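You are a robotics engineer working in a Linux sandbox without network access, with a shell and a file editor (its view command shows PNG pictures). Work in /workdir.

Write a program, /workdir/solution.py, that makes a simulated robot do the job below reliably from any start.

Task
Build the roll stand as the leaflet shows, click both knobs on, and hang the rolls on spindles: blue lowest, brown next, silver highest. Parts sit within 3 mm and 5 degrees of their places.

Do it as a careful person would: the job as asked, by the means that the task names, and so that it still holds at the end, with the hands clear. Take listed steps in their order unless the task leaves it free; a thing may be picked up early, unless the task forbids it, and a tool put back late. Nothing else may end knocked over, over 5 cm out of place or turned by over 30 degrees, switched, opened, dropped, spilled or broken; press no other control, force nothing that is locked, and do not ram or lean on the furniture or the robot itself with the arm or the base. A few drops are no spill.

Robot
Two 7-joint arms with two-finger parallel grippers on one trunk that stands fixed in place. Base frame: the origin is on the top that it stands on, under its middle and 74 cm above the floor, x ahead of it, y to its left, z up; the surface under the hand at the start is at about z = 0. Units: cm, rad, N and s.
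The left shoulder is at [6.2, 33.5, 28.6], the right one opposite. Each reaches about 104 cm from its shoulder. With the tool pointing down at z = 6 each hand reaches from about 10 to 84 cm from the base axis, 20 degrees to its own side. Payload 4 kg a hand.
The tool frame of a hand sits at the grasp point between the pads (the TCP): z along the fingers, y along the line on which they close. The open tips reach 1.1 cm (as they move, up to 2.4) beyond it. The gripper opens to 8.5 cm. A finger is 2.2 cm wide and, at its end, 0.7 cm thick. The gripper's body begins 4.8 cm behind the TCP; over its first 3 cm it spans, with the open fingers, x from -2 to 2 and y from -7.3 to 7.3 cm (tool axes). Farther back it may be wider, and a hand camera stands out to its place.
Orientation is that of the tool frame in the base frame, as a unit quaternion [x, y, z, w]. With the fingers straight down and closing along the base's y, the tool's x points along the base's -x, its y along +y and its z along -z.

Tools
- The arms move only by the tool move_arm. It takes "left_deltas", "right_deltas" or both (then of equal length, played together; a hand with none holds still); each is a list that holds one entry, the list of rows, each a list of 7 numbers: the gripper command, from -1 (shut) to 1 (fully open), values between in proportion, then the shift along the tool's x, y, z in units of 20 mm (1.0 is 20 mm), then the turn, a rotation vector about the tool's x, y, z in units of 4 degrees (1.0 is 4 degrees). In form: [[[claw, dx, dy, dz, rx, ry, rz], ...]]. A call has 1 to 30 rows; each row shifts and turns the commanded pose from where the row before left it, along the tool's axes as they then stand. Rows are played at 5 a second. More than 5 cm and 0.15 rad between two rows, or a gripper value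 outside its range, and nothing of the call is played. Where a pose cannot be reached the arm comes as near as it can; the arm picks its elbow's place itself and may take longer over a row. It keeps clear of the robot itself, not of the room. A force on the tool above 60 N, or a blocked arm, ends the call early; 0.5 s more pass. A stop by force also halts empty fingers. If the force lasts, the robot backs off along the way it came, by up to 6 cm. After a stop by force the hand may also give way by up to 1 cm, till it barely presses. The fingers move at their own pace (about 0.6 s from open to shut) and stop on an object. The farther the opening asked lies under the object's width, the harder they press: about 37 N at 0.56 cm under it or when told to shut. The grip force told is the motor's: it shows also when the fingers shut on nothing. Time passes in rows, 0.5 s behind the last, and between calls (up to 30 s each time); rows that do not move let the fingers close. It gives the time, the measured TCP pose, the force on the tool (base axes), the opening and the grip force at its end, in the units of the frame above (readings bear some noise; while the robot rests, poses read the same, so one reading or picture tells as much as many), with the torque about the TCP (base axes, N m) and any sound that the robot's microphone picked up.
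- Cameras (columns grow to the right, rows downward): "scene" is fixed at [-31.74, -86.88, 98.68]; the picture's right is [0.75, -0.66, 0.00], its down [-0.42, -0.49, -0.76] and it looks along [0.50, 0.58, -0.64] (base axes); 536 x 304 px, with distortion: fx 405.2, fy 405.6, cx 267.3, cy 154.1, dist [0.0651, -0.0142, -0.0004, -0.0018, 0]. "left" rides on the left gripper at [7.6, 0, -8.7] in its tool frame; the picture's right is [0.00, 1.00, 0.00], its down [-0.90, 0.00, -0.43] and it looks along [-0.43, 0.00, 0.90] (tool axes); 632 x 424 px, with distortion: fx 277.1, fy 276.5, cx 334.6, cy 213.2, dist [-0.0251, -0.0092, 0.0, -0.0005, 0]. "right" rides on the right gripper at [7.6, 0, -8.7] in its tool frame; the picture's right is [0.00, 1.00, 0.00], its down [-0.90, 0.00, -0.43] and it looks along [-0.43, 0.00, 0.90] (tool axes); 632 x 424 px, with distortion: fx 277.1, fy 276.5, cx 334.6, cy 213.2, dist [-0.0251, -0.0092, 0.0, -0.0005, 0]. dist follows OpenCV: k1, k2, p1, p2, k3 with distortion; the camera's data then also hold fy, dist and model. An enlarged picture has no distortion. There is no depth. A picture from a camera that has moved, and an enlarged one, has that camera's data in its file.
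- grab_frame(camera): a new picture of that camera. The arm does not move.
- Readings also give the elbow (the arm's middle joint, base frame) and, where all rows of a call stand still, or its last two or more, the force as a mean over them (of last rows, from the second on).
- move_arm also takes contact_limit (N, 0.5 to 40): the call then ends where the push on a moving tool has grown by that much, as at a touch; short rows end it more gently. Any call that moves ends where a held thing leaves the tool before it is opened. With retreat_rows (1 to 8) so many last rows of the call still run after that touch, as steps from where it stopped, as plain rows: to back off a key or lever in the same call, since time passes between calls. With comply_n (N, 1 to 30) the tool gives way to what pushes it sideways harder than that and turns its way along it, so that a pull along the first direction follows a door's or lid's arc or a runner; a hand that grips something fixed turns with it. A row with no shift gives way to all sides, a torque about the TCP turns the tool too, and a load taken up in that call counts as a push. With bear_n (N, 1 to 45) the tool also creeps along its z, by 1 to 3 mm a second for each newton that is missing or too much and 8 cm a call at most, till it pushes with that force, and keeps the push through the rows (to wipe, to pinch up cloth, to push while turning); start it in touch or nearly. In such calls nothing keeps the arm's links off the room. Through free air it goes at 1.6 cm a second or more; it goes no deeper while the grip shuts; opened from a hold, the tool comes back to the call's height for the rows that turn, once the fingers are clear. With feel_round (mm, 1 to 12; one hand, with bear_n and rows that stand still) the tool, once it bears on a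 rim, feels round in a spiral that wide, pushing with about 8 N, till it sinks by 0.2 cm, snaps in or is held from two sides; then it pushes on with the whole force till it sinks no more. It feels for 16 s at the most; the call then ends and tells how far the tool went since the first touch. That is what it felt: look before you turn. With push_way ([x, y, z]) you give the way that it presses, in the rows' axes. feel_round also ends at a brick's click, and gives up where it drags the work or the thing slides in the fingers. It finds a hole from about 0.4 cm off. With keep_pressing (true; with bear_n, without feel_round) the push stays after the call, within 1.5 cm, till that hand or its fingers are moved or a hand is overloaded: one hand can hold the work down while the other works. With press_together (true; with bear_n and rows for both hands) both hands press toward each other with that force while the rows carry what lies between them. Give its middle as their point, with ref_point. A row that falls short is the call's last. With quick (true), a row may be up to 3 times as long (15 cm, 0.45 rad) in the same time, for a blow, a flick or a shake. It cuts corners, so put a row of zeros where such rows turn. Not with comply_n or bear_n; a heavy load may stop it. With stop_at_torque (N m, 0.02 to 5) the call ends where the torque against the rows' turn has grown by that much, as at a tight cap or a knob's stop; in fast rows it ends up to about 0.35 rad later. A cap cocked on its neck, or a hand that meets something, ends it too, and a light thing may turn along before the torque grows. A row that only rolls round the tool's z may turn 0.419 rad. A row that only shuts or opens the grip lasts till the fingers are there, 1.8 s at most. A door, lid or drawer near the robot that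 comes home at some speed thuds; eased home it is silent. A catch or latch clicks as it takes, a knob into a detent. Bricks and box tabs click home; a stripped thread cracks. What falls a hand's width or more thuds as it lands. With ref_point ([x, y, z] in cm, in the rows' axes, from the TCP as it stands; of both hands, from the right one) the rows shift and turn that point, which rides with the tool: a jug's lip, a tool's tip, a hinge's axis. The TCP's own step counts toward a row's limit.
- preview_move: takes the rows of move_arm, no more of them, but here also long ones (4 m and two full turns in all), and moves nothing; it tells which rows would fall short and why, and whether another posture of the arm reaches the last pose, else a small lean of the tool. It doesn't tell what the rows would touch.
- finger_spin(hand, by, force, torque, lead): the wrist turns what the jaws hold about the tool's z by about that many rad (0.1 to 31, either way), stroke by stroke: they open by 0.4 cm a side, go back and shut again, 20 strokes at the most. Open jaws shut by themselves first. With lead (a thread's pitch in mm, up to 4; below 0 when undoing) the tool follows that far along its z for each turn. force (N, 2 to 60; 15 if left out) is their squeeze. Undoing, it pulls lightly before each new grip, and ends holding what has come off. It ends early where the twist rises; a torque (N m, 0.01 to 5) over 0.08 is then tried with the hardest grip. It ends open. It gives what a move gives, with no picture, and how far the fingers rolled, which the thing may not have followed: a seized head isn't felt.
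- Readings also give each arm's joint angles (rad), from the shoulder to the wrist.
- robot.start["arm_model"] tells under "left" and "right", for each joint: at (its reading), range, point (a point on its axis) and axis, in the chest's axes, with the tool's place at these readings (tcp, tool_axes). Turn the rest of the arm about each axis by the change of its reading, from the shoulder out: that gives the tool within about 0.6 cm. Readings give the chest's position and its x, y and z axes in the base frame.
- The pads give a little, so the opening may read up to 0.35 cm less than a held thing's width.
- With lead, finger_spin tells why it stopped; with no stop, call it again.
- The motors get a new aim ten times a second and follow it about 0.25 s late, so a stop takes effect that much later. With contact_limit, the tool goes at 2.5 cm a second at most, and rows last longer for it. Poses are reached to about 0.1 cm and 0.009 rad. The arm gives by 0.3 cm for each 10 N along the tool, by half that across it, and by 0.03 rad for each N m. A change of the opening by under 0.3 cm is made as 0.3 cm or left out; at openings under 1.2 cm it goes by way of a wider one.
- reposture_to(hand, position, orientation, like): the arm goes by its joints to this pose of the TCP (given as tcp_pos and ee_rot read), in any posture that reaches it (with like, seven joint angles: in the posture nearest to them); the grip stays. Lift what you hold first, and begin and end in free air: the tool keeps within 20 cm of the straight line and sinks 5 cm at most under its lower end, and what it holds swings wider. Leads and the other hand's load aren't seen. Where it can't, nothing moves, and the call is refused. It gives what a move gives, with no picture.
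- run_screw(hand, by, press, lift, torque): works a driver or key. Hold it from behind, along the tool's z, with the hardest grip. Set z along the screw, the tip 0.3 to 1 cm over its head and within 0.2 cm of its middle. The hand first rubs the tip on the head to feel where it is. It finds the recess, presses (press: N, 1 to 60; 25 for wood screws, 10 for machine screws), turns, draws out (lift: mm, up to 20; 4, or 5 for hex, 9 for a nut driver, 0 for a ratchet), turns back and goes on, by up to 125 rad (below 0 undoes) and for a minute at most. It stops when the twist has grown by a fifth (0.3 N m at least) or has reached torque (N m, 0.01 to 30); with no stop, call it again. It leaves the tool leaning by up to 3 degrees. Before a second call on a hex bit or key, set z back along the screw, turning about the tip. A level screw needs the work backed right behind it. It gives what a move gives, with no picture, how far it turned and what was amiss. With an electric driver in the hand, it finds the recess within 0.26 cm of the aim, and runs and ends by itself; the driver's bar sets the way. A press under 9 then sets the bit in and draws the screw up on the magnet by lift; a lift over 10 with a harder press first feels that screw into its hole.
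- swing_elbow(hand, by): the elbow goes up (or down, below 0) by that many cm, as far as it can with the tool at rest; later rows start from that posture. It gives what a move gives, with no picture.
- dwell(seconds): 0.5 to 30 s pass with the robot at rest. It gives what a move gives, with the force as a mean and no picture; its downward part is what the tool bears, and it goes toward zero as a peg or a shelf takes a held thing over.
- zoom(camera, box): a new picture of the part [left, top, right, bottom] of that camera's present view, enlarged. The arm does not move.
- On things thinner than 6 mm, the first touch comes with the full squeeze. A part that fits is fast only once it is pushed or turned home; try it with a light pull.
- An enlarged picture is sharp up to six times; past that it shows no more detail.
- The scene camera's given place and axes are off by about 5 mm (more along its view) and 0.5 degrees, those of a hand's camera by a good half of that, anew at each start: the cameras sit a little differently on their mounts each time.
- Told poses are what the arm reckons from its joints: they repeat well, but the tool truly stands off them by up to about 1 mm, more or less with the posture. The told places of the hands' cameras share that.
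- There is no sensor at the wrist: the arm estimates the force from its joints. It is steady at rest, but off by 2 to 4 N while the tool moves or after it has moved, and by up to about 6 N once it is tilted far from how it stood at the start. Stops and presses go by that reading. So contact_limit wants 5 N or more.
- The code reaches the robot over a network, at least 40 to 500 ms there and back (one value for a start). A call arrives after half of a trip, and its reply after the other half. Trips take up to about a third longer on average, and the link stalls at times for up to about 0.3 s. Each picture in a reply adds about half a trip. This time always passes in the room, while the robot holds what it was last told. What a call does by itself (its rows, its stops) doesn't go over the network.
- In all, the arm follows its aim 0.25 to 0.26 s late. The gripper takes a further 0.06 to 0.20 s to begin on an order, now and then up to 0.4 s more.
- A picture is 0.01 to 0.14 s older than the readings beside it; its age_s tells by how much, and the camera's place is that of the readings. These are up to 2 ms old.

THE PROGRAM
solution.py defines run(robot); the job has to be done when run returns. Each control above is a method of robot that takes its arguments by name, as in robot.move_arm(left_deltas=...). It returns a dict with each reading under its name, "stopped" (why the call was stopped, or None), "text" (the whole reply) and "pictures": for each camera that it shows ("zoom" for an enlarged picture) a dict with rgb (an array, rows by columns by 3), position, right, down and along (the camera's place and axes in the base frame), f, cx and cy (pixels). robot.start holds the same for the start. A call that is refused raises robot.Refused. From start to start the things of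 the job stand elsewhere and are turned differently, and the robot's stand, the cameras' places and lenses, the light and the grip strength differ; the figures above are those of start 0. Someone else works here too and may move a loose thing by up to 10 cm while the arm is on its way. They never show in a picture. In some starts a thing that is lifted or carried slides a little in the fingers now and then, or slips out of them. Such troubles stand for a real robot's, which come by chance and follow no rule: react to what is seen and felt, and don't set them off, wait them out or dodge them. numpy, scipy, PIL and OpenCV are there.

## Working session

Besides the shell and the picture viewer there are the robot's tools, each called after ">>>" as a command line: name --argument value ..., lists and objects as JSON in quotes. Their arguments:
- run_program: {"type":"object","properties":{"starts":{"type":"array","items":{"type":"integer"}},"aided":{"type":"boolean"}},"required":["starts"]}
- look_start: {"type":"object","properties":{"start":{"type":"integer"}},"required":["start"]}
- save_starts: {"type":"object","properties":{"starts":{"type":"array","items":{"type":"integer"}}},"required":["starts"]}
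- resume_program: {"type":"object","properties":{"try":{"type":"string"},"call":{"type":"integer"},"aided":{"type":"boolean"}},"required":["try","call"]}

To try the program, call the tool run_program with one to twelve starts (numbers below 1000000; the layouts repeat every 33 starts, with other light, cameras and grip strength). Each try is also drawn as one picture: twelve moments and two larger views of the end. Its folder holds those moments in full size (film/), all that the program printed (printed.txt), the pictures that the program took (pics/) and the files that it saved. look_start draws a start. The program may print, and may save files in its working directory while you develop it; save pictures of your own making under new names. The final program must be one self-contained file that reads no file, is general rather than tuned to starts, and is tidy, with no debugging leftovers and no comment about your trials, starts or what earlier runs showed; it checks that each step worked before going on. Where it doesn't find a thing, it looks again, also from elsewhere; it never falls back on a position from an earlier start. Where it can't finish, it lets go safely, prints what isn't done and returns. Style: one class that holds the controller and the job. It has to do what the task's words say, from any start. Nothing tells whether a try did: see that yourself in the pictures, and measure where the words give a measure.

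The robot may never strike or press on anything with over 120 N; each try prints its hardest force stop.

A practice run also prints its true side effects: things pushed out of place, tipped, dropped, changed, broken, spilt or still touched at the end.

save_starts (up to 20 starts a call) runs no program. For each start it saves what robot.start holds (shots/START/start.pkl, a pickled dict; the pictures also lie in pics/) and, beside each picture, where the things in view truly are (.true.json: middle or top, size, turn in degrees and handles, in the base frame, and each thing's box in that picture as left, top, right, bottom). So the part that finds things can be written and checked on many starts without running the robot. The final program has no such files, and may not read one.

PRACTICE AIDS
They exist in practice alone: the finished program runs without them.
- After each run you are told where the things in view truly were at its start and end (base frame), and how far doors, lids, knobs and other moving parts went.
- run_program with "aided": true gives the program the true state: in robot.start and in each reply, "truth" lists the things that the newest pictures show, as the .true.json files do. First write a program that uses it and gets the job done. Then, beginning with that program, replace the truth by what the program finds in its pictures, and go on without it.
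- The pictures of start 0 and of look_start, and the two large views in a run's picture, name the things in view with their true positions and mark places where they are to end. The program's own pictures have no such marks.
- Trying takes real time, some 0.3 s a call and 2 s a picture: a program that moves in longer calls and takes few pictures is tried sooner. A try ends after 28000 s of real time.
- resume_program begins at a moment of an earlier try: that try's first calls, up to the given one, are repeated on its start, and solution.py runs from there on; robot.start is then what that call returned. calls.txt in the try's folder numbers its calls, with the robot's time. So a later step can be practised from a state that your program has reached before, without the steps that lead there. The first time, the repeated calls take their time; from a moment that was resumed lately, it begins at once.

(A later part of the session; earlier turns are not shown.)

```bash
cd /workdir; cat dev/p2_arm.py
```

```text
class RollStand:
    """The robot's controller and the job."""

    def __init__(self, robot):
        self.robot = robot
        self.arms = {hand: self.arm_model(hand) for hand in HANDS}
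        self.joints, self.tool, self.width = {}, {}, {}
        self.read(robot.start)
        self.asked = {hand: OPEN for hand in HANDS}
        self.holds = {hand: [] for hand in HANDS}
        pictures = robot.start["pictures"]
        self.camera = {hand: inverse(self.tool[hand]) @ frame(*[pictures[hand][key] for key in ("right", "down", "position")])
                       for hand in HANDS}
        self.mount = {hand: np.eye(4) for hand in HANDS}
        self.white = {}
        self.heard = ""
        self.parts = {}
        self.fixtures = [self.new_part("mast foot", np.eye(4))]
        self.limits = [(Z, 19.0), (-X, -62.0), (-Y, -max(50.0, self.tool["left"][1, 3] + 9))]
        self.steps = [(kind, place) for kind, places in PLACES.items() for place in places]
        self.stand_checked = False

    @staticmethod
    def new_part(kind, pose, name=None):
        return Record(name=name or kind, kind=kind, shape=SHAPES[kind], pose=pose, grip=None, taken=None,
                      home=None, place=None, lost=False)

    # ------------------------------------------------------------ the arms' model

    def arm_model(self, hand):
        """Joint axes and tool pose with all joints at zero, where the arm points straight up."""
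        told = self.robot.start["arm_model"][hand]
        chest = shift(*self.robot.start["chest position"])
        chest[:3, :3] = np.transpose(self.robot.start["chest axes"])
        points, axes = [], []
        for point, axis, at in zip(told["point"], unit(told["axis"]), told["at"]):
            points.append(moved(chest, np.array(point)))
            axes.append(chest[:3, :3] @ axis)
            chest = chest @ shift(*point) @ turn(axis, -np.degrees(at)) @ inverse(shift(*point))
        points, axes = np.array(points), np.array(axes)
        skew = np.zeros((7, 4, 4))
        skew[:, :3, :3] = np.cross(np.eye(3), axes[:, None])
        skew[:, :3, 3] = np.cross(points, axes)
        tool = chest @ frame(*told["tool_axes"][:2], told["tcp"])
        low, high = np.transpose(told["range"])
        return Record(points=np.c_[points, np.ones(7)], axes=axes, skew=skew, square=skew @ skew, tool=tool,
                      low=np.maximum(low + 0.06, [-9, -9, -9, 0.3, -9, -9, -9]), high=high - [.06, .06, .06, .03, .06, .04, .06])

    def forward(self, hand, joints):
        """The tool's pose, and a point on each joint's axis and its direction."""
        arm = self.arms[hand]
        links = np.eye(4) + np.sin(joints)[:, None, None] * arm.skew + (1 - np.cos(joints))[:, None, None] * arm.square
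        for k in range(1, 7):
            links[k] = links[k - 1] @ links[k]
        return (links[6] @ arm.tool, np.einsum("kij,kj->ki", links[:, :3], arm.points),
                np.einsum("kij,kj->ki", links[:, :3, :3], arm.axes))

    def follow(self, hand, joints, poses):
        """The postures that the arm takes along these poses, or None where a joint runs out."""
        arm, postures = self.arms[hand], []
        low, high = np.minimum(arm.low, joints), np.maximum(arm.high, joints)
        for pose in poses:
            joints = self.settle(hand, joints, pose)
            if joints is None or np.any(joints < low - 0.01) or np.any(joints > high + 0.01):
                return None
            postures.append(joints)
        return postures

    def settle(self, hand, joints, pose):
        """The posture at this pose that the least joint motion leads to."""
        for _ in range(8):
            tool, points, axes = self.forward(hand, joints)
            error = np.r_[(pose[:3, 3] - tool[:3, 3]) / 100, cv2.Rodrigues(pose[:3, :3] @ tool[:3, :3].T)[0][:, 0]]
            if norm(error) < 5e-4:
                return joints
            jacobian = np.vstack([np.cross(axes, tool[:3, 3] - points).T / 100, axes.T])
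            joints = joints + jacobian.T @ np.linalg.solve(jacobian @ jacobian.T + 1e-5 * np.eye(6), error)
        return None

    def postures(self, hand, pose):
        """Elbow-up postures at this pose, the easiest first."""
        arm = self.arms[hand]
        shoulder = np.r_[arm.points[0, :2], arm.points[1, 2]]
        upper, fore, last = np.diff([arm.points[1, 2], arm.points[3, 2], arm.points[5, 2], arm.tool[2, 3]])
        span = pose[:3, 3] - last * pose[:3, 2] - shoulder
        reach, along = norm(span), unit(span)
        if not 24 < reach < upper + fore - 0.7:
            return []
        foot = (upper ** 2 - fore ** 2 + reach ** 2) / (2 * reach)
        signs = np.sign(arm.axes.sum(1))

        def splits(rotation):
            first, second = np.arctan2(rotation[1, 2], rotation[0, 2]), np.arccos(np.clip(rotation[2, 2], -1, 1))
            third = np.arctan2(rotation[2, 1], -rotation[2, 0])
            return [(first, second, third), (first + np.pi, -second, third + np.pi)]

        found = []
        for swivel in (1, 15, -15, 35, -35, 55, -55):
            aside = turn(along, swivel)[:3, :3] @ unit(Z - along * along[2])
            to_elbow = foot * along + np.sqrt(upper ** 2 - foot ** 2) * aside
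            hinge = unit(np.cross(to_elbow, span))
            first = np.column_stack([np.cross(hinge, unit(to_elbow)), hinge, unit(to_elbow)])
            bend = angle(to_elbow, span - to_elbow)
            rest = (first @ turn(Y, bend)[:3, :3]).T @ pose[:3, :3] @ arm.tool[:3, :3].T
            for a, b in itertools.product(splits(first), splits(rest)):
                joints = (signs * np.r_[a, np.radians(bend), b] + np.pi) % (2 * np.pi) - np.pi
                if np.all(joints > arm.low - 0.05) and np.all(joints < arm.high + 0.05):
                    strain = abs(swivel) / 40 + 0.3 * np.sum(joints[[0, 2, 4]] ** 2) + 0.5 * norm(joints - self.joints[hand])
                    found.append((strain, joints))
        settled = [self.settle(hand, joints, pose) for _, joints in sorted(found, key=lambda item: item[0])[:7]]
        return [q for q in settled if q is not None and np.all(q > arm.low) and np.all(q < arm.high)]

    # ------------------------------------------------------------ room around the arms

    def arm_balls(self, hand, joints):
        """The upper arm and the forearm as rows of x, y, z and radius."""
        points = self.forward(hand, joints)[1]
        centres = np.vstack([np.linspace(points[1], points[3], 9)[2:], np.linspace(points[3], points[5], 8)[1:]])
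        return np.c_[centres, np.r_[np.full(6, 5.5), 7.0, np.full(6, 5.0), 6.0]]

    def trunk_balls(self):
        """The arms' columns and shoulders, and the mast."""
        balls = [(-0.27 * z, 0, 8 + z, 3.0) for z in range(0, 100, 4)]
        for arm in self.arms.values():
            x, y = arm.points[0, :2]
            balls += [(x, y, z, 4.8) for z in np.arange(0, 23, 2.0)] + [(x, y, 25.5, 5.8), (x, y, 29, 6.3)]
        return np.array(balls)

    def load_points(self, hand):
        """What this hand carries, as points in the tool's axes."""
        loads = [moved(part.grip, part.shape.points[::3]) for part in self.holds[hand]]
        return np.vstack(loads) if loads else np.zeros((0, 3))

    def coarse_balls(self, hand, joints):
        """An arm in this posture with its hand and its load, in a coarse form."""
        balls = hand_balls(round(self.width[hand], 1))
        fine = balls[:, 3] < 1
        load = self.load_points(hand)[::6]
        balls = np.vstack([balls[~fine], balls[fine][::7] + [0, 0, 0, 0.6], np.c_[load, np.ones(len(load))]])
        return np.vstack([self.arm_balls(hand, joints), carried(self.forward(hand, joints)[0], balls)])

    def obstacles(self, hand, without=(), alone=False):
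        """All that this hand has to keep clear of; alone leaves out the other arm."""
        things = [part for part in list(self.parts.values()) + self.fixtures
                  if part.grip is None and not part.lost and not any(part is left_out for left_out in without)]
        other = [] if alone else [self.coarse_balls(OTHER[hand], self.joints[OTHER[hand]]) + [0, 0, 0, 1.0]]
        return Record(things=things, balls=np.vstack([self.trunk_balls()] + other))

    def room(self, balls, obstacles):
        """The least distance between these balls and the obstacles."""
        centres, radii = balls[:, :3], balls[:, 3]
        least = min(np.min(centres @ normal - offset - radii) for normal, offset in self.limits)
        low, high = centres.min(0) - 12, centres.max(0) + 12
        for thing in obstacles.things:
            near = norm(centres - moved(thing.pose, thing.shape.middle)) - radii < thing.shape.radius + 4
            if near.any():
                least = min(least, np.min(distance(thing.shape, moved(inverse(thing.pose), centres[near])) - radii[near]))
        others = obstacles.balls[np.all((obstacles.balls[:, :3] > low) & (obstacles.balls[:, :3] < high), axis=1)]
        return min(least, apart(balls, others))

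    def hand_room(self, poses, opening, obstacles, load=None, enough=-np.inf):
        """The least room for the hand and its load over these poses; it gives up below enough."""
        balls = hand_balls(round(opening, 1))
        if load is not None and len(load):
            balls = np.vstack([balls, np.c_[load, np.zeros(len(load))]])
        least = np.inf
        for pose in poses:
            least = min(least, self.room(carried(pose, balls), obstacles))
            if least < enough:
                break
        return least

    def arm_room(self, hand, postures, obstacles):
        """The least room for the arm's links, and between the hand and its own upper arm."""
        least = np.inf
        for joints in postures:
            balls, tool = self.arm_balls(hand, joints), self.forward(hand, joints)[0]
            fist = moved(tool, np.array([[0, 0, 0], [0, 0, -6], [3, 0, -10], [0, 0, -14]]))
            least = min(least, self.room(balls[1:], obstacles), np.min(norm(fist[:, None] - balls[:5, :3])) - 12)
        return least

    def passable(self, hand, joints, stops, obstacles):
        """Whether the arm, in this posture at the first stop, can go on through all the others."""
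        rest = self.follow(hand, joints, line(stops, 3.0))
        return rest is not None and self.arm_room(hand, [joints] + rest[::-2], obstacles) > 1.0

    def posture_for(self, hand, stops, obstacles):
        return next((joints for joints in self.postures(hand, stops[0]) if self.passable(hand, joints, stops, obstacles)), None)

    # ------------------------------------------------------------ moving

    def read(self, reply):
        for hand in HANDS:
            self.joints[hand] = np.array(reply[hand + "_joint angles"])
            self.tool[hand] = shift(*reply[hand + "_tcp_pos"])
            self.tool[hand][:3, :3] = Rotation.from_quat(reply[hand + "_ee_rot"]).as_matrix()
            self.width[hand] = float(np.clip(reply[hand + "_grip_width"], 0, OPEN))
        self.reply = reply

    def carry_on(self, reply):
        """Takes in a reply, and moves what the hands hold along with them."""
        self.read(reply)
        self.heard += str(reply.get("heard", ""))
        for hand in HANDS:
            for part in self.holds[hand]:
                part.pose = self.tool[hand] @ part.grip
        for hand, load in self.holds.items():
            if load and (self.width[hand] < load[0].shape.width - 0.6 or reply[hand + "_grasp_force"] < 1.0):
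                for part in self.unload(hand):
                    part.lost = True
                raise Trouble(f"the {load[0].name} slipped out of the {hand} hand")
        return reply["stopped"]

    def unload(self, hand):
        load, self.holds[hand] = self.holds[hand], []
        for part in load:
            part.grip = None
        return load

    def rows(self, hand, poses):
        grip = 2 * self.asked[hand] / OPEN - 1
        steps = [gap(a, b) for a, b in zip([self.tool[hand]] + poses, poses)]
        return [[grip] + [float(v) for v in step / [2, 2, 2, 4, 4, 4]] for step in steps]

    def play(self, hand, poses, **options):
        """Moves the tool through the poses; gives why it was stopped, if it was."""
        for first in range(0, len(poses), 30):
            rows = self.rows(hand, poses[first:first + 30])
            stopped = self.carry_on(self.robot.move_arm(**{hand + "_deltas": [rows]}, **options))
            if stopped:
                return stopped
        return None

    def move(self, hand, *stops, step=3.0):
        """A move in free air along straight lines."""
        stopped = self.play(hand, line([self.tool[hand], *stops], step))
        if stopped or norm(gap(self.tool[hand], stops[-1])[:3]) > 1.0:
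            raise Trouble(f"the {hand} hand did not get there ({stopped})")

    def home_in(self, hand, pose):
        """A move, and then small ones until the tool stands right at the pose."""
        for _ in range(3):
            off = gap(self.tool[hand], pose)
            if norm(off[:3]) < 0.09 and norm(off[3:]) < 0.3:
                break
            self.move(hand, pose, step=2.0)

    def fingers(self, hand, opening):
        self.asked[hand] = float(np.clip(opening, 0, OPEN))
        self.play(hand, [self.tool[hand]])

    def sweep_is_clear(self, hand, a, b, obstacles, margin):
        """Whether the arm can swing by its joints from posture a to posture b."""
        count = int(np.abs(b - a).max() / 0.07) + 2
        postures = np.linspace(a, b, count)
        poses = [self.forward(hand, joints)[0] for joints in postures]
        places = np.array([pose[:3, 3] for pose in poses])
        if np.max(norm(places - np.linspace(places[0], places[-1], count))) > 14 or places[:, 2].min() < places[[0, -1], 2].min() - 3:
            return False
        opening, load = self.width[hand], self.load_points(hand)
        need = min(margin, self.hand_room([poses[0], poses[-1]], opening, obstacles, load) - 0.3)
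        middle_first = sorted(range(1, count - 1), key=lambda k: (k % 4 > 0, abs(k - count / 2)))
        if self.hand_room([poses[k] for k in middle_first], opening, obstacles, load, need) < need:
            return False
        return self.arm_room(hand, postures[::3], obstacles) > min(1.0, self.arm_room(hand, [a, b], obstacles) - 0.3)

    def route(self, hand, goal, margin):
        """Postures that lead from the present one to the goal by clear swings, or None."""
        obstacles, start = self.obstacles(hand), self.joints[hand]
        if self.sweep_is_clear(hand, start, goal, obstacles, margin):
            return [goal]
        nodes = [start, goal]
        for end in (start, goal):
            pose = self.forward(hand, end)[0]
            outward = unit((pose[:3, 3] - self.arms[hand].points[0, :3]) * [1, 1, 0])
            for way in (8 * Z, 16 * Z, 26 * Z, -10 * pose[:3, 2], 12 * Z + 10 * outward, 22 * Z + 14 * outward):
                postures = self.follow(hand, end, line([pose, shift(*way) @ pose]))
                nodes += postures[-1:] if postures else []
        for between in np.linspace(start, goal, 5)[1:-1]:
            pose = self.forward(hand, between)[0]
            for place in (np.r_[pose[:2, 3], 30.0], np.r_[pose[:2, 3], 40.0], np.r_[36.0, 0.5 * pose[1, 3], 36.0]):
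                postures = self.follow(hand, between, line([pose, shift(*(place - pose[:3, 3])) @ pose]))
                nodes += postures[-1:] if postures else []
        opening, load = self.width[hand], self.load_points(hand)
        nodes[2:] = [q for q in nodes[2:] if self.hand_room([self.forward(hand, q)[0]], opening, obstacles, load) > margin]

        def length(i, j):
            return norm((nodes[i] - nodes[j]) * [1, 2, 1, 2, 0.5, 1, 0.3])

        queue, reached = [(0.0, 0.0, [0])], set()
        while queue:
            _, cost, path = heapq.heappop(queue)
            last = path[-1]
            if last in reached or (last and not self.sweep_is_clear(hand, nodes[path[-2]], nodes[last], obstacles, margin)):
                continue
            if last == 1:
                return [nodes[k] for k in path[1:]]
            reached.add(last)
            for k in set(range(len(nodes))) - reached:
                total = cost + length(last, k) + 0.5
                heapq.heappush(queue, (total + length(k, 1), total, path + [k]))
        return None

    def curve(self, hand, a, b):
        """Tool poses, a row apart, along which the joints turn evenly from posture a to posture b."""
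        shares = np.linspace(0, 1, 25)
        poses = [self.forward(hand, a + share * (b - a))[0] for share in shares]
        ways = np.array([gap(*pair) for pair in zip(poses, poses[1:])])
        rows = np.r_[0, np.cumsum(np.maximum(norm(ways[:, :3]) / 3.6, norm(ways[:, 3:]) / 7) + 1e-6)]
        marks = np.r_[np.linspace(0.4, rows[-1] - 0.4, int(rows[-1]) + 2) if rows[-1] > 1 else [], rows[-1]]
        return [self.forward(hand, a + share * (b - a))[0] for share in np.interp(marks, rows, shares)]

    def reposture(self, hand, joints):
        if np.abs(self.joints[hand] - joints).max() < 0.1:
            return
        pose = self.forward(hand, joints)[0]
        try:
            stopped = self.carry_on(self.robot.reposture_to(hand=hand, position=pose[:3, 3].tolist(), like=joints.tolist(),
                                                            orientation=Rotation.from_matrix(pose[:3, :3]).as_quat().tolist()))
        except self.robot.Refused as refusal:
            raise Trouble(f"the {hand} arm cannot swing there ({refusal})") from None
        if stopped:
            raise Trouble(f"the {hand} arm was stopped on its way ({stopped})")

    def travel(self, hand, goal, stops=(), alone=False):
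        """Takes the arm to a posture, or one as good for going on through the stops, round whatever is in the way."""
        nodes = self.route(hand, goal, 3.0) or self.route(hand, goal, 1.2)
        if nodes is None:
            raise Trouble(f"no clear way for the {hand} arm")
        obstacles = self.obstacles(hand)
        for a, b in zip([self.joints[hand]] + nodes, nodes):
            poses = self.curve(hand, a, b)
            postures = self.follow(hand, self.joints[hand], poses)
            if postures is None or self.arm_room(hand, postures[::2], obstacles) < min(1.0, self.arm_room(hand, [a, b], obstacles) - 0.3):
                self.reposture(hand, a)
                self.reposture(hand, b)
            elif stopped := self.play(hand, poses):
                raise Trouble(f"the {hand} arm was stopped on its way ({stopped})")
        elbows = [self.forward(hand, joints)[1][3] for joints in (self.joints[hand], goal)]
        obstacles = self.obstacles(hand, alone=alone)
        if norm(elbows[0] - elbows[1]) > 14 or not self.passable(hand, self.joints[hand], [self.tool[hand], *stops], obstacles):
            self.reposture(hand, goal)

    def make_way(self, hand, postures):
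        """Takes the other arm aside, if it is low or near where this arm is going to be."""
        other, now = OTHER[hand], self.joints[OTHER[hand]]
        postures = list(np.linspace(self.joints[hand], postures[0], 4)[1:-1]) + list(postures)
        needed = np.vstack([self.coarse_balls(hand, joints) for joints in postures])
        present = apart(needed, self.coarse_balls(other, now)) if self.tool[other][2, 3] > 20 else -np.inf
        if present > 9:
            return
        wall, obstacles, choices = -self.limits[2][1], self.obstacles(other), []
        spots = [(x, y, 30) for x in (34, 22, 44) for y in ((wall - 17, wall - 26, wall - 36) if other == "left" else (-32, -44, -56, -66))]
        for spot, yaw in itertools.product(spots, (heading(-self.tool[other][:3, 0]), -90, 180, 90)):
            pose = shift(*spot) @ turn(Z, yaw) @ DOWN
            if self.hand_room([pose], self.width[other], obstacles, self.load_points(other)) > 3:
                for joints in self.postures(other, pose)[:2]:
                    free = apart(needed, self.coarse_balls(other, joints))
                    if free > present + 2 and self.arm_room(other, [joints], obstacles) > 2:
                        choices.append((2 * np.abs(joints - now).max() + 6 * max(abs(joints[6]) - 2.5, 0) - min(free, 14), joints))
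        self.travel_to_one(other, choices)

    def travel_to_one(self, hand, choices, before=None):
        """Takes the arm to the cheapest of these postures to which there is a way; tells whether it did."""
        for _, joints in sorted(choices, key=lambda choice: choice[0])[:5]:
            if before:
                before(hand, [joints])
            if self.route(hand, joints, 1.2):
                self.travel(hand, joints)
                return True
        return False

    def visit(self, hand, poses):
        """Takes the hand to one of these poses, an early one or one that is easy to get to; tells whether it did."""
        obstacles, choices = self.obstacles(hand, alone=True), []
        for rank, pose in enumerate(poses):
            if len(choices) < 4 and self.hand_room([pose], self.width[hand], obstacles, self.load_points(hand)) > 1.5:
                joints = self.posture_for(hand, [pose], obstacles)
                if joints is not None:
                    choices.append((0.3 * rank + np.abs(joints - self.joints[hand]).max() + 3 * max(abs(joints[6]) - 2.5, 0), joints))
        return self.travel_to_one(hand, choices, self.make_way)

    def go(self, hand, stops, without=()):
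        """Takes the hand to the first of the stops, in a posture that is good for the others."""
        posture = self.posture_for(hand, stops, self.obstacles(hand, without, alone=True))
        if posture is None:
            raise Trouble(f"the {hand} arm cannot reach there")
        self.make_way(hand, [posture] + self.follow(hand, posture, line(stops, 3.0))[::-4])
        self.travel(hand, posture, stops[1:])
```

```bash
cd /workdir; cat dev/p3_vision.py dev/p4_survey.py
```

```text
    # ------------------------------------------------------------ seeing

    def look(self, hand):
        return self.new_view(hand, self.robot.grab_frame(camera=hand)["pictures"][hand])

    def new_view(self, hand, picture):
        told = self.tool[hand] @ self.camera[hand]
        view = Record(hand=hand, told=told, pose=told @ self.mount[hand], dist=picture.get("dist", np.zeros(5)),
                      focal=np.array([picture["f"], picture.get("fy", picture["f"])]),
                      centre=np.array([picture["cx"], picture["cy"]]),
                      image=cv2.GaussianBlur(np.float32(picture["rgb"]), (0, 0), 0.6))
        view.screen = self.robot_depths(view)
        tints = np.log(cv2.GaussianBlur(view.image, (0, 0), 0.7) + 2)
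        view.tints = np.dstack([tints[..., 0] - tints[..., 1], tints[..., 2] - tints[..., 1], tints[..., 1]])
        if hand not in self.white:
            self.white[hand] = self.bench_tint(view)
        view.tints -= np.float32([*self.white[hand][:2], np.percentile(view.tints[::4, ::4, 2], 80)])
        return view

    def robot_depths(self, view):
        """At a quarter of the picture's size, how far off the robot itself blocks the view."""
        rows, columns = np.indices(np.array(view.image.shape[:2]) // 4 + 1)
        flat = (4 * np.dstack([columns, rows]) - view.centre) / view.focal
        rays = np.float32(unit(np.dstack([flat * (1 - view.dist[0] * np.sum(flat ** 2, -1, keepdims=True)), np.ones(rows.shape)])))
        depths = np.full(rows.shape, 1000, np.float32)
        other = OTHER[view.hand]
        body = hand_balls(round(self.width[other], 1))
        body = body[body[:, 3] > 1]
        balls = np.vstack([self.trunk_balls(), carried(self.tool[other], body)]
                          + [self.arm_balls(hand, self.joints[hand]) for hand in HANDS])
        for centre, radius in zip(moved(inverse(view.pose), balls[:, :3]), balls[:, 3]):
            if centre[2] > 0 and norm(centre) > radius + 2:
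                depths[rays @ np.float32(centre) > np.sqrt(centre @ centre - radius ** 2)] = centre[2]
        for hand in HANDS:
            palm = (1.7, [(3.4, -4.8), (3.4, -8.0), (0, -8.0), (0, -4.8)])
            for (half, corners), side in itertools.product(finger_pieces(round(self.width[hand], 1)) + [palm], (-1, 1)):
                corners = np.array([(x, side * y, z) for y, z in corners for x in (-half, half)])
                pixels, away = project(view, moved(self.tool[hand], corners))
                if away.min() > 0.5:
                    cv2.fillConvexPoly(depths, cv2.convexHull(np.int32(np.clip(pixels * 4, -1e5, 1e5))), 0.0, shift=4)
        return cv2.erode(depths, np.ones((3, 3)))

    @staticmethod
    def bench_tint(view):
        """The commonest light and nearly neutral tint where the bench top lies in the view."""
        points = np.array(list(itertools.product(np.arange(0, 50, 1.5), np.arange(-55, 55, 1.5), [0.0])))
        pixels, depths = project(view, points)
        tints = sample(view.tints, pixels)[in_sight(view, pixels, depths)]
        tints = tints[norm(tints[:, :2] - [0.08, -0.11]) < 0.22]
        tints = tints[tints[:, 2] > np.percentile(tints[:, 2], 55)]
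        near = norm((tints[:, None] - tints) / [0.03, 0.04, 0.2]) < 1
        return np.median(tints[near[np.argmax(near.sum(1))]], 0)

    @staticmethod
    def body(parts, spread, axes=None):
        """Parts that move as one, with their leeway along and about the given axes (else the bench's, turned with the part)."""
        if axes is None:
            pose = parts[0].pose
            ahead = pose[:3, 0] if abs(pose[2, 0]) < 0.7 else pose[:3, 1]
            axes = shift(*moved(pose, parts[0].shape.middle)) @ turn(Z, heading(ahead))
        return Record(parts=parts, spread=np.array(spread, float), axes=axes, went=np.zeros(6),
                      places=[inverse(axes) @ part.pose for part in parts])

    def traces(self, body, view, leeway):
        """For each part of the body that shows, its edges and the colour steps within the leeway of them."""
        for part in body.parts:
            edges = outline(part, view, self.parts.values())
            if len(edges.points) > 3:
                reach = np.clip(np.percentile(norm(leverage(edges, body.axes) * leeway), 80) * 2.5 + 3, 4, 45)
                yield edges, steps_across(view, edges, part.shape.colour, int(reach))

    @staticmethod
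    def nudge(body, step):
        body.went = gap(body.axes, body.axes @ motion(body.went) @ motion(step))
        for part, place in zip(body.parts, body.places):
            part.pose = body.axes @ motion(body.went) @ place

    @staticmethod
    def stacked(traces):
        """Offsets, weights and pixels per cm of all traces together."""
        most = max(places.shape[1] for _, (places, _) in traces)
        return ([np.vstack([np.pad(steps[k], ((0, 0), (0, most - steps[k].shape[1]))) for _, steps in traces]) for k in (0, 1)]
                + [np.concatenate([norm(edges.gain) for edges, _ in traces])])

    def snap(self, body, views, guesses=30):
        """Brings a body from anywhere within its leeway roughly onto its edges."""
        traces = [trace for view in views for trace in self.traces(body, view, body.spread)]
        if traces:
            slopes = np.vstack([leverage(edges, body.axes) for edges, _ in traces])
            firsts = np.random.default_rng(0).normal(size=(guesses, 6)) * body.spread * np.linspace(0, 1.3, guesses)[:, None]
            blur = 0.35 * np.median(norm(slopes * body.spread) / self.stacked(traces)[2])
            some = slice(None, None, len(slopes) // 400 + 1)
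            self.nudge(body, align(slopes[some], *[rows[some] for rows in self.stacked(traces)], firsts, -body.went,
                                   body.spread, blur * 0.7 ** np.arange(9)))

    def fit(self, bodies, views, loose=(), mounts=False, blurs=(0.15, 0.04)):
        """Lays the bodies exactly on their edges; loose views, and if asked the cameras' mounts, may give as well."""
        spread = np.concatenate([body.spread for body in bodies] + [[0.07] * 3 + [0.07] * 3] * len(loose)
                                + [[0.25, 0.25, 0.45] + [0.35] * 3] * 2 * mounts)
        given = np.zeros((len(loose), 6))
        for blur in blurs:
            traces, slopes = [], []
            for (b, body), view in itertools.product(enumerate(bodies), views):
                for edges, steps in self.traces(body, view, np.r_[[blur] * 3, 0, 0, 0]):
                    rows = np.zeros((len(edges.points), len(spread) // 6, 6))
                    rows[:, b] = leverage(edges, body.axes @ motion(body.went))
                    columns = [len(bodies) + k for k, other in enumerate(loose) if other is view]
                    rows[:, columns + [HANDS.index(view.hand) - 2] * mounts] = -leverage(edges, view.pose)[:, None]
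                    traces.append((edges, steps))
                    slopes.append(rows.reshape(len(rows), -1))
            if not traces:
                return
            went = np.concatenate([body.went for body in bodies] + list(given)
                                  + [gap(np.eye(4), self.mount[hand]) for hand in HANDS] * mounts)
            step = align(np.vstack(slopes), *self.stacked(traces), np.zeros((1, len(spread))), -went, spread,
                         blur * 0.7 ** np.arange(7)).reshape(-1, 6)
            for body, part_step in zip(bodies, step):
                self.nudge(body, part_step)
            given += step[len(bodies):len(bodies) + len(loose)]
            for hand, mount_step in zip(HANDS * mounts, step[-2:]):
                self.mount[hand] = self.mount[hand] @ motion(mount_step)
            for view in views:
                view.pose = view.told @ self.mount[view.hand]
            for view, offset in zip(loose, given):
                view.pose = view.pose @ motion(offset)

    def match(self, part, views, claims=None):
        """How well the part shows on all its sides where it is thought to be (0 to 1), and how many cm of edge are in sight."""
        hits, counts = np.zeros(8), np.zeros(8)
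        for k, view in enumerate(views):
            edges = outline(part, view, self.parts.values())
            if len(edges.points) > 3:
                places, weights = steps_across(view, edges, part.shape.colour, 4)
                width = np.hypot(1.0, 0.05 * norm(edges.gain))[:, None]
                hit = np.max(weights * np.exp(-0.5 * (places / width) ** 2), 1)
                if claims:
                    hit *= 1 - 0.7 * sample(claims[k], edges.pixels)
                outward = edges.gain @ self.body([part], 0).axes[:3, :3]
                sides = np.rint(np.arctan2(outward[:, 1], outward[:, 0]) * 4 / np.pi).astype(int) % 8
                hits += np.bincount(sides, hit * np.where(edges.rim, 1.0, 0.3), 8)
                counts += np.bincount(sides, np.where(edges.rim, 1.0, 0.3), 8)
        return (np.sum(np.sqrt(hits)) / (np.sum(np.sqrt(counts)) + 1)) ** 2, counts.sum() * part.shape.step

    def claimed(self, view, but):
        """A mask of the edges in the view that belong to known parts."""
        mask = np.zeros(view.image.shape[:2], np.float32)
        for part in self.parts.values():
            if part is not but:
                edges = outline(part, view, [other for other in self.parts.values() if other is not but])
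                along = edges.across[:, ::-1] * [1, -1] * norm(edges.gain)[:, None] * part.shape.step / 2
                cv2.polylines(mask, list(np.int32(np.rint(np.stack([edges.pixels - along, edges.pixels + along], 1)))), False, 1.0, 2)
        return mask

    def plan_view(self, part, views, cells, height):
        """Seen from above at this height: where the part's colour shows, and how strong and which way the edges run."""
        points = np.dstack([cells, np.full(cells.shape[:2], height)])
        total, count = np.zeros((3,) + cells.shape[:2], np.float32), np.zeros(cells.shape[:2], np.float32)
        for view in views:
            pixels, depths = project(view, points)
            taken = np.zeros(view.image.shape[:2], np.float32)
            for other in self.parts.values():
                corners, away = project(view, moved(other.pose, other.shape.points))
                if other is not part and other.shape.colour != "grey" and np.sum(away > 1) > 2:
                    cv2.fillConvexPoly(taken, cv2.convexHull(np.int32(corners[away > 1])), 1.0)
            free = in_sight(view, pixels, depths) & (sample(cv2.dilate(taken, np.ones((5, 5))), pixels) < 0.5)
            tints = sample(cv2.blur(view.tints, (2, 2)), pixels)
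            total += free * np.array([likeness(tints, part.shape.colour), *edge_field(tints * [2, 2, 1], 0.06)])
            count += free
        total[0] += 0.1 * 0.2
        return total / (count + 0.1)

    def candidates(self, part, rest, views, area, count):
        """The poses in the area at which the part, resting this way, gets the most votes from the views."""
        cells = np.dstack(np.meshgrid(*[np.arange(low - 18, high + 18, CELL) for low, high in area]))
        size = [fft.next_fast_len(n) for n in cells.shape[:2]]
        heights = moved(rest, part.shape.points)[:, 2]
        layers = np.linspace(heights.min(), heights.max(), 5 if np.ptp(heights) > 6 else 2)
        half = int(part.shape.radius / CELL) + 6
        patch = np.dstack(np.meshgrid(*[CELL / 3 * np.arange(-3 * half - 1, 3 * half + 2)] * 2))
        yaws = np.arange(0, 360 if part.kind == "panel" else 180, max(3, 30 / part.shape.radius))
        votes = np.zeros((len(yaws), size[0], size[1] // 2 + 1), np.complex64)
        for low, high in zip(layers, layers[1:]):
            fields = fft.rfft2(self.plan_view(part, views, cells, (low + high) / 2)[:3 if len(layers) == 2 else 1], size)
            foot = np.float32(np.any([distance(part.shape, moved(inverse(rest), np.dstack([patch, np.full(patch.shape[:2], z)]))) < 0.05
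                                      for z in np.linspace(low + 0.15, high - 0.15, 5)], 0))
            for k, yaw in enumerate(yaws):
                turned = cv2.warpAffine(foot, cv2.getRotationMatrix2D([3 * half + 1] * 2, -yaw, 1), foot.shape)
                inside = cv2.resize(turned, [2 * half + 1] * 2, interpolation=cv2.INTER_AREA)
                ring, sides = cv2.dilate(inside, np.ones((7, 7))) - inside, edge_field(inside[..., None], 0.3)
                kernels = [inside / inside.sum() - 0.6 * ring / ring.sum(), *sides / np.hypot(*sides).sum()]
                votes[k] += np.sum(fields * np.conj(fft.rfft2(np.float32(kernels[:len(fields)]), size)), 0)
        votes = np.roll(fft.irfft2(votes, size), (half, half), (1, 2))[:, :cells.shape[0], :cells.shape[1]]
        votes[:, np.any((cells < np.transpose(area)[0]) | (cells > np.transpose(area)[1]), -1)] = -9
        poses = []
        for _ in range(count):
            k, row, column = np.unravel_index(np.argmax(votes), votes.shape)
            poses.append(shift(*cells[row, column]) @ turn(Z, yaws[k]) @ rest)
            alike = abs(np.sin(np.radians(yaws - yaws[k]) * 180 / (yaws[-1] + yaws[1]))) < 1.5 / part.shape.radius
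            votes[alike] -= 9 * (norm(cells - cells[row, column]) < 2.2)
        return poses

    def find(self, part, views, rests, area):
        """Looks for the part all over the area; gives the match at the best place, where it leaves the part."""
        found, claims = [], [self.claimed(view, part) for view in views]
        for rest, spread in rests:
            for pose in self.candidates(part, rest, views, area, 12 if part.kind in ("panel", "silver") else 4):
                part.pose = pose
                body = self.body([part], spread)
                self.snap(body, views, 12)
                self.fit([body], views, blurs=(0.2,))
                score, seen = self.match(part, views, claims)
                found.append((score * min(1.0, seen / part.shape.radius / 2.5) * (not self.overlaps(part)), part.pose))
        score, part.pose = max(found, key=lambda item: item[0])
        return score

    def overlaps(self, part):
        """Whether the part would reach deep into the bench or into another part."""
        points = moved(part.pose, part.shape.points)
        return points[:, 2].min() < -0.7 or any(
            np.mean(distance(other.shape, moved(inverse(other.pose), points)) < -0.1) > 0.12
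            for other in self.parts.values() if other is not part and other.shape.colour != "grey")

    # ------------------------------------------------------------ finding the parts

    def glance(self, hand, target, reach, lean=0.0, yaws=(-90, -60, -120, -30, -150, 90, 150, 30)):
        """A view of the target from above, in a list that is empty if the hand cannot get there."""
        if self.visit(hand, [viewpoint(target, reach + more, yaw, lean) for more in (0, 5) for yaw in yaws]):
            return [self.look(hand)]
        return []

    def lookouts(self):
        """Further places to look from: hand and point of the bench."""
        wall = -self.limits[2][1]
        return [("left", (16, min(wall - 14, 54), 0)), ("left", (18, 12, 0)), ("right", (16, -50, 0)), ("right", (18, -14, 0)),
                ("left", (42, wall - 26, 0)), ("right", (42, wall - 90, 0))]

    def locate(self, part, views, rests, area, lookouts):
        """Finds a part in the views, and takes more views from the lookouts until it is sure."""
        while (score := self.find(part, views[-7:], rests, area)) < SURE[part.kind] and lookouts:
            views += self.glance(*lookouts.pop(0), 44)
        print(part.name, round(score, 2), part.pose[:3, 3].round(1))  # DEV
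        if score < 0.7 * SURE[part.kind]:
            raise Trouble(f"the {part.name} is nowhere to be seen")

    def discover(self, name, views, area, lookouts):
        """Finds a part that is not known yet."""
        kind = name.rstrip(" 123")
        part = self.new_part(kind, np.eye(4), name)
        self.locate(part, views, RESTS[kind], area, lookouts)
        self.parts[name] = part
        return part

    def survey(self):
        """Finds all parts, and how the cameras sit on the hands."""
        views, near = [], []
        for hand, side in (("left", 1), ("right", -1)):
            views += self.glance(hand, (26, 29 * side, 0), 52, yaws=(-35, -60, -10, -90))
        base = self.discover("base", views, [(15, 50), (-30, 40)], [("right", (32, -10, 0)), ("left", (32, 15, 0))])
        middle = base.pose[:3, 3] + BASE_TOP * Z
        self.limits[2] = (-Y, -middle[1] - 56)
        for hand, side in (("right", -1), ("left", 1)):
            near += self.glance(hand, middle, 33, 15, (-60, -40, -80)) + self.glance(hand, middle, 34, 5, (-170, -150, 170, -125))
            views += self.glance(hand, (35, middle[1] + 32 * side, 0), 47, yaws=(-150, -125, -100, 180))
        self.snap(self.body([base], FLAT), near)
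        base.pose = levelled(base.pose)
        self.fit([self.body([base], STILL)], views + near, views + near, mounts=True, blurs=(0.6, 0.4, 0.2, 0.1))
        lookouts, bench = self.lookouts(), [(-4, 52), (middle[1] - 62, middle[1] + 62)]
        for name in ("tie", "rail", "spindle 1", "spindle 2", "spindle 3", "blue", "brown", "panel 1", "panel 2"):
            self.discover(name, views, bench, lookouts)
        racked = [part for part in self.parts.values() if part.kind not in SEATS]
        for part in racked:
            rest = RESTS[part.kind][0][0]
            part.pose = levelled(part.pose @ inverse(rest)) @ rest
        self.fit([self.body([part], STILL) for part in racked], views + near, views + near, mounts=True, blurs=(0.3, 0.15, 0.05))
        for name, side in (("left tray", 1), ("right tray", -1)):
            tray = self.discover(name, views, [(22, 45), sorted(middle[1] + side * np.array([20, 52]))], [])
            tray.pose = tray.pose @ turn(Z, -90 * round(heading(tray.pose[:3, 0]) / 90))
        for name in ("knob 1", "knob 2", "silver"):
            self.discover(name, views, bench, lookouts)
        left, right = (self.parts[name].pose[:3, 3] for name in ("left tray", "right tray"))
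        leaflet = unit(np.array([-26.5, 0, 19.3]))
        self.limits = [(Z, 0.0), (-X, -right[0] - 38), (-Y, -max((left[1] + right[1]) / 2 + 56, left[1] + 21)),
                       (leaflet, leaflet[0] * (right[0] + 15))]

    def views_of(self, spot, reach):
        """Two views of a spot from different sides, by an empty hand if there is one."""
        views = []
        for hand in sorted(HANDS, key=lambda side: norm(self.arms[side].points[0, :3] - spot) + 100 * len(self.holds[side])):
            for yaws in ((-60, -40, -80, -100), (-150, -170, 170, 120)):
                views += self.glance(hand, spot, reach, 10, yaws) if len(views) < 2 else []
        return views

    def find_again(self, part):
        """Looks for a part that has been moved or has fallen, round where it last was."""
        last, spot = part.pose, part.pose[:3, 3] * [1, 1, 0]
        rests = RESTS[part.kind] + FALLEN[part.kind] + [(inverse(levelled(last)) @ last, (0.8, 0.8, 0.8, 4.0, 4.0, 2.5))]
        try:
            self.locate(part, self.views_of(spot, 36), rests, [(at - 24, at + 24) for at in spot[:2]], self.lookouts())
        except Trouble:
            part.pose = last
            raise
        part.lost = False

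    def find_stand(self):
        """Looks at the stand from above, and all round for it if it has been moved."""
        base = self.parts["base"]
        last, parts = base.pose, self.parts
        views, found = self.views_of(last[:3, 3] + BASE_TOP * Z, 40), []
        self.parts = {name: part for name, part in parts.items() if part.place is None}
        self.find(base, views, RESTS["base"], [(at - 14, at + 14) for at in last[:2, 3]])
        self.parts = parts
        for base.pose in (last, base.pose @ turn(Z, 180 * (angle(base.pose[:3, 0], last[:3, 0]) > 90))):
            stand = self.stand()
            self.snap(stand, views)
            self.fit([stand], views)
            found.append((self.match(base, views)[0], base.pose))
        score, base.pose = max(found, key=lambda item: item[0])
        print("stand", round(score, 2), gap(last, base.pose))  # DEV
        self.stand()
        self.stand_checked = True
```

```bash
cd /workdir; cat dev/p5_handle.py
```

```text
    # ------------------------------------------------------------ choosing holds

    @staticmethod
    def approach(tool):
        """The stops for taking something with the tool at this pose."""
        return [tool @ shift(z=-7), tool, shift(z=7) @ tool]

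    def delivery(self, kind, tool):
        """The stops for putting a part on the stand with the tool at this pose."""
        axes = self.parts["base"].pose[:3, :3]
        return [shift(*axes @ offset) @ tool for offset in ENTRIES[kind]] + [tool, tool @ shift(z=-7)]

    def choices(self, hand, part, poses, hold, opening, stops_for, joints, limit=30.0):
        """Ever easier ones of the part's poses for this hold: their cost, the pose and the posture."""
        obstacles, least = self.obstacles(hand, [part], alone=True), -0.2 if part.kind in SEATS else 0.02
        tools = [pose @ hold for pose in poses]
        now = self.forward(hand, joints)[0]
        costs = [angle(tool[:3, 2], -Z) / 30 + norm(gap(now, tool)[3:]) / 400 + 0.6 * (pose[2, 3] - poses[0][2, 3])
                 for pose, tool in zip(poses, tools)]
        for k in np.argsort(costs):
            if costs[k] >= limit:
                break
            stops = stops_for(tools[k])
            room = self.hand_room([tools[k]] + line([tools[k], tools[k] @ shift(z=-7)], 1.0), opening, obstacles, enough=least)
            if room >= least:
                room = min(room, self.hand_room(line(stops, 1.2), part.shape.width, obstacles, enough=least))
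            cost = costs[k] + 4 * max(0.45 - room, 0)
            if room >= least and cost < limit and (posture := self.posture_for(hand, stops, obstacles)) is not None:
                cost += 0.1 * np.abs(posture - joints).max() + max(abs(posture[6]) - 2.6, 0) + 4 * max(1.1 - posture[3], 0)
                yield cost, poses[k], posture
                limit = min(limit, cost)

    def easiest(self, *arguments):
        return min(self.choices(*arguments), key=lambda choice: choice[0], default=(np.inf, None, None))

    def plan(self, part, goals, hands=HANDS):
        """The best hand and hold for taking the part, and if there are goals for bringing it to one of them; or None."""
        best, least = None, 30.0
        for hand in sorted(hands, key=lambda side: norm(self.arms[side].points[0, :3] - part.pose[:3, 3])):
            for cost, hold, opening in holds(part.kind):
                if cost >= least:
                    break
                taking, pose, posture = self.easiest(hand, part, twins(part.kind, part.pose), hold, opening,
                                                     self.approach, self.joints[hand], least - cost)
                setting, goal = 0.0, None
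                if goals and pose is not None:
                    setting, goal, _ = self.easiest(hand, part, goals, hold, part.shape.width + RELEASE,
                                                    partial(self.delivery, part.kind), posture, least - cost - taking)
                if cost + taking + setting < least:
                    least = cost + taking + setting
                    best = Record(cost=least, part=part, hand=hand, hold=hold, opening=opening, pose=pose, goal=goal)
            least -= 0.5
        return best

    # ------------------------------------------------------------ taking and letting go

    def clasp(self, hand, part):
        """Closes the fingers on the part, on a roll by stages and only so far that it holds; tells whether it does."""
        width = part.shape.width
        if part.kind not in SEATS:
            self.fingers(hand, 0)
            return abs(self.width[hand] + 0.05 - width) < 0.25
        for under in (0.33, 0.43, 0.53, 0.63):
            self.fingers(hand, width + 0.3)
            self.fingers(hand, width - under)
            print(f"  ({under:.2f} {self.width[hand]} {self.reply[hand + '_grasp_force']})", end="")  # DEV
            if self.reply[hand + "_grasp_force"] > GENTLE:
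                return self.width[hand] < width + 0.25
        return False

    def pick(self, plan):
        hand, part = plan.hand, plan.part
        part.pose = plan.pose
        print(part.kind, hand, round(plan.cost, 2), self.reply["t"])  # DEV
        self.fingers(hand, plan.opening)
        self.go(hand, self.approach(part.pose @ plan.hold), [part])
        view = self.look(hand)
        body = self.body([part], (0.3, 0.3, 0.15, 0.5, 0.5, 1.0))
        self.snap(body, [view])
        self.fit([body], [view])
        level = part.pose[2, 3] - KNOB_HEIGHT / 2
        if part.kind == "knob" and level < BASE_TOP + 0.5:
            eye = view.pose[:3, 3] - part.pose[:3, 3]
            part.pose = shift(*eye * (round(level) - level) / eye[2]) @ part.pose
        score, seen = self.match(part, [view])
        print(" pick", part.name, hand, body.went, round(score, 2), round(seen))  # DEV
        part.lost, part.place = True, None
        if score < 0.6 * SURE[part.kind]:
            raise Trouble(f"the {part.name} is not where it was")
        back, grasp, lifted = self.approach(part.pose @ plan.hold)
        self.move(hand, back, grasp @ shift(z=-5))
        if self.play(hand, line([self.tool[hand], grasp], 0.5), contact_limit=10):
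            raise Trouble(f"the {hand} hand met something on its way to the {part.name}")
        if not self.clasp(hand, part):
            raise Trouble(f"the {hand} hand has no proper hold on the {part.name} ({self.width[hand]})")
        off = gap(np.eye(4), inverse(self.tool[hand]) @ grasp) * [1, 0, 1, 0, 1, 0]
        part.grip = part.taken = motion(off) @ inverse(plan.hold)
        part.home, part.lost, self.holds[hand] = part.pose, False, [part]
        self.move(hand, shift(z=2) @ self.tool[hand], step=0.7)
        self.move(hand, lifted, step=2.0)
        self.sight(hand)

    def load_body(self, hand, views):
        """What the hand holds, as a body that lies on its edges; where it does not show, it is sought further off."""
        parts, pads, found = self.holds[hand], self.tool[hand] @ shift(z=1.2), []
        for slide in SLIDES:
            for part in parts:
                part.pose = pads @ slide @ shift(z=-1.2) @ part.taken
            body = self.body(parts, IN_HAND, pads)
            self.snap(body, views)
            self.fit([body], views)
            found.append((self.match(parts[0], views)[0] * (0.75 if found else 1.0), body))
            if found[0][0] > 0.6 * SURE[parts[0].kind]:
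                break
        body = max(found, key=lambda item: item[0])[1]
        self.nudge(body, np.zeros(6))
        body.slid = bool(body is not found[0][1] or norm(body.went / body.spread) > 3)
        return body

    def sight(self, *hands, bodies=()):
        """Measures how the loads sit in these hands, and in the same pictures where the other bodies are."""
        views = [self.look(hand) for hand in hands]
        loads = [self.load_body(hand, views) for hand in hands]
        for body in bodies:
            self.snap(body, views)
        self.fit([*loads, *bodies], views)
        for hand, load in zip(hands, loads):
            for part in load.parts:
                part.grip = inverse(self.tool[hand]) @ part.pose
                if load.slid or len(hands) > 1:
                    part.taken = part.grip
        print("  hand", *[f"{b.went[[0, 1, 2, 4, 5]]} {self.match(b.parts[0], views)[0]:.2f}" + " SLID" * getattr(b, "slid", 0) * 1 for b in [*loads, *bodies]])  # DEV
        return views

    def release(self, hand):
        """Lets go, and draws the hand back."""
        self.fingers(hand, self.unload(hand)[0].shape.width + RELEASE)
        away = self.tool[hand] @ shift(z=-7)
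        self.play(hand, line([self.tool[hand], away @ shift(z=4.5)], 1.0))
        self.move(hand, away)

    def holder(self, part):
        return next((hand for hand in HANDS if any(part is held for held in self.holds[hand])), None)

    def lower(self, hand, target, force, beyond=0.4):
        """Goes down until the load meets something; gives how far above the target that is."""
        self.play(hand, line([self.tool[hand], shift(z=-beyond) @ target], 0.25), contact_limit=force)
        return self.tool[hand][2, 3] - target[2, 3]

    def put_back(self, hand):
        """Returns the hand's load to where it was taken from."""
        load = self.holds[hand]
        back, grasp, lifted = self.approach(load[0].home @ inverse(load[0].grip))
        self.go(hand, [lifted, grasp, back])
        self.lower(hand, grasp, 8)
        self.release(hand)

    def withdraw(self, hand):
        """Takes a hand that is close to something out of the work."""
        if self.hand_room([self.tool[hand]], self.width[hand], self.obstacles(hand, alone=True), self.load_points(hand)) < 3 or self.tool[hand][2, 3] < 12:
            if not self.holds[hand]:
                self.fingers(hand, self.width[hand] + RELEASE)
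            away = shift(z=7) @ self.tool[hand] if self.holds[hand] else self.tool[hand] @ shift(z=-7)
            self.play(hand, line([self.tool[hand], away], 0.5), contact_limit=25)
```

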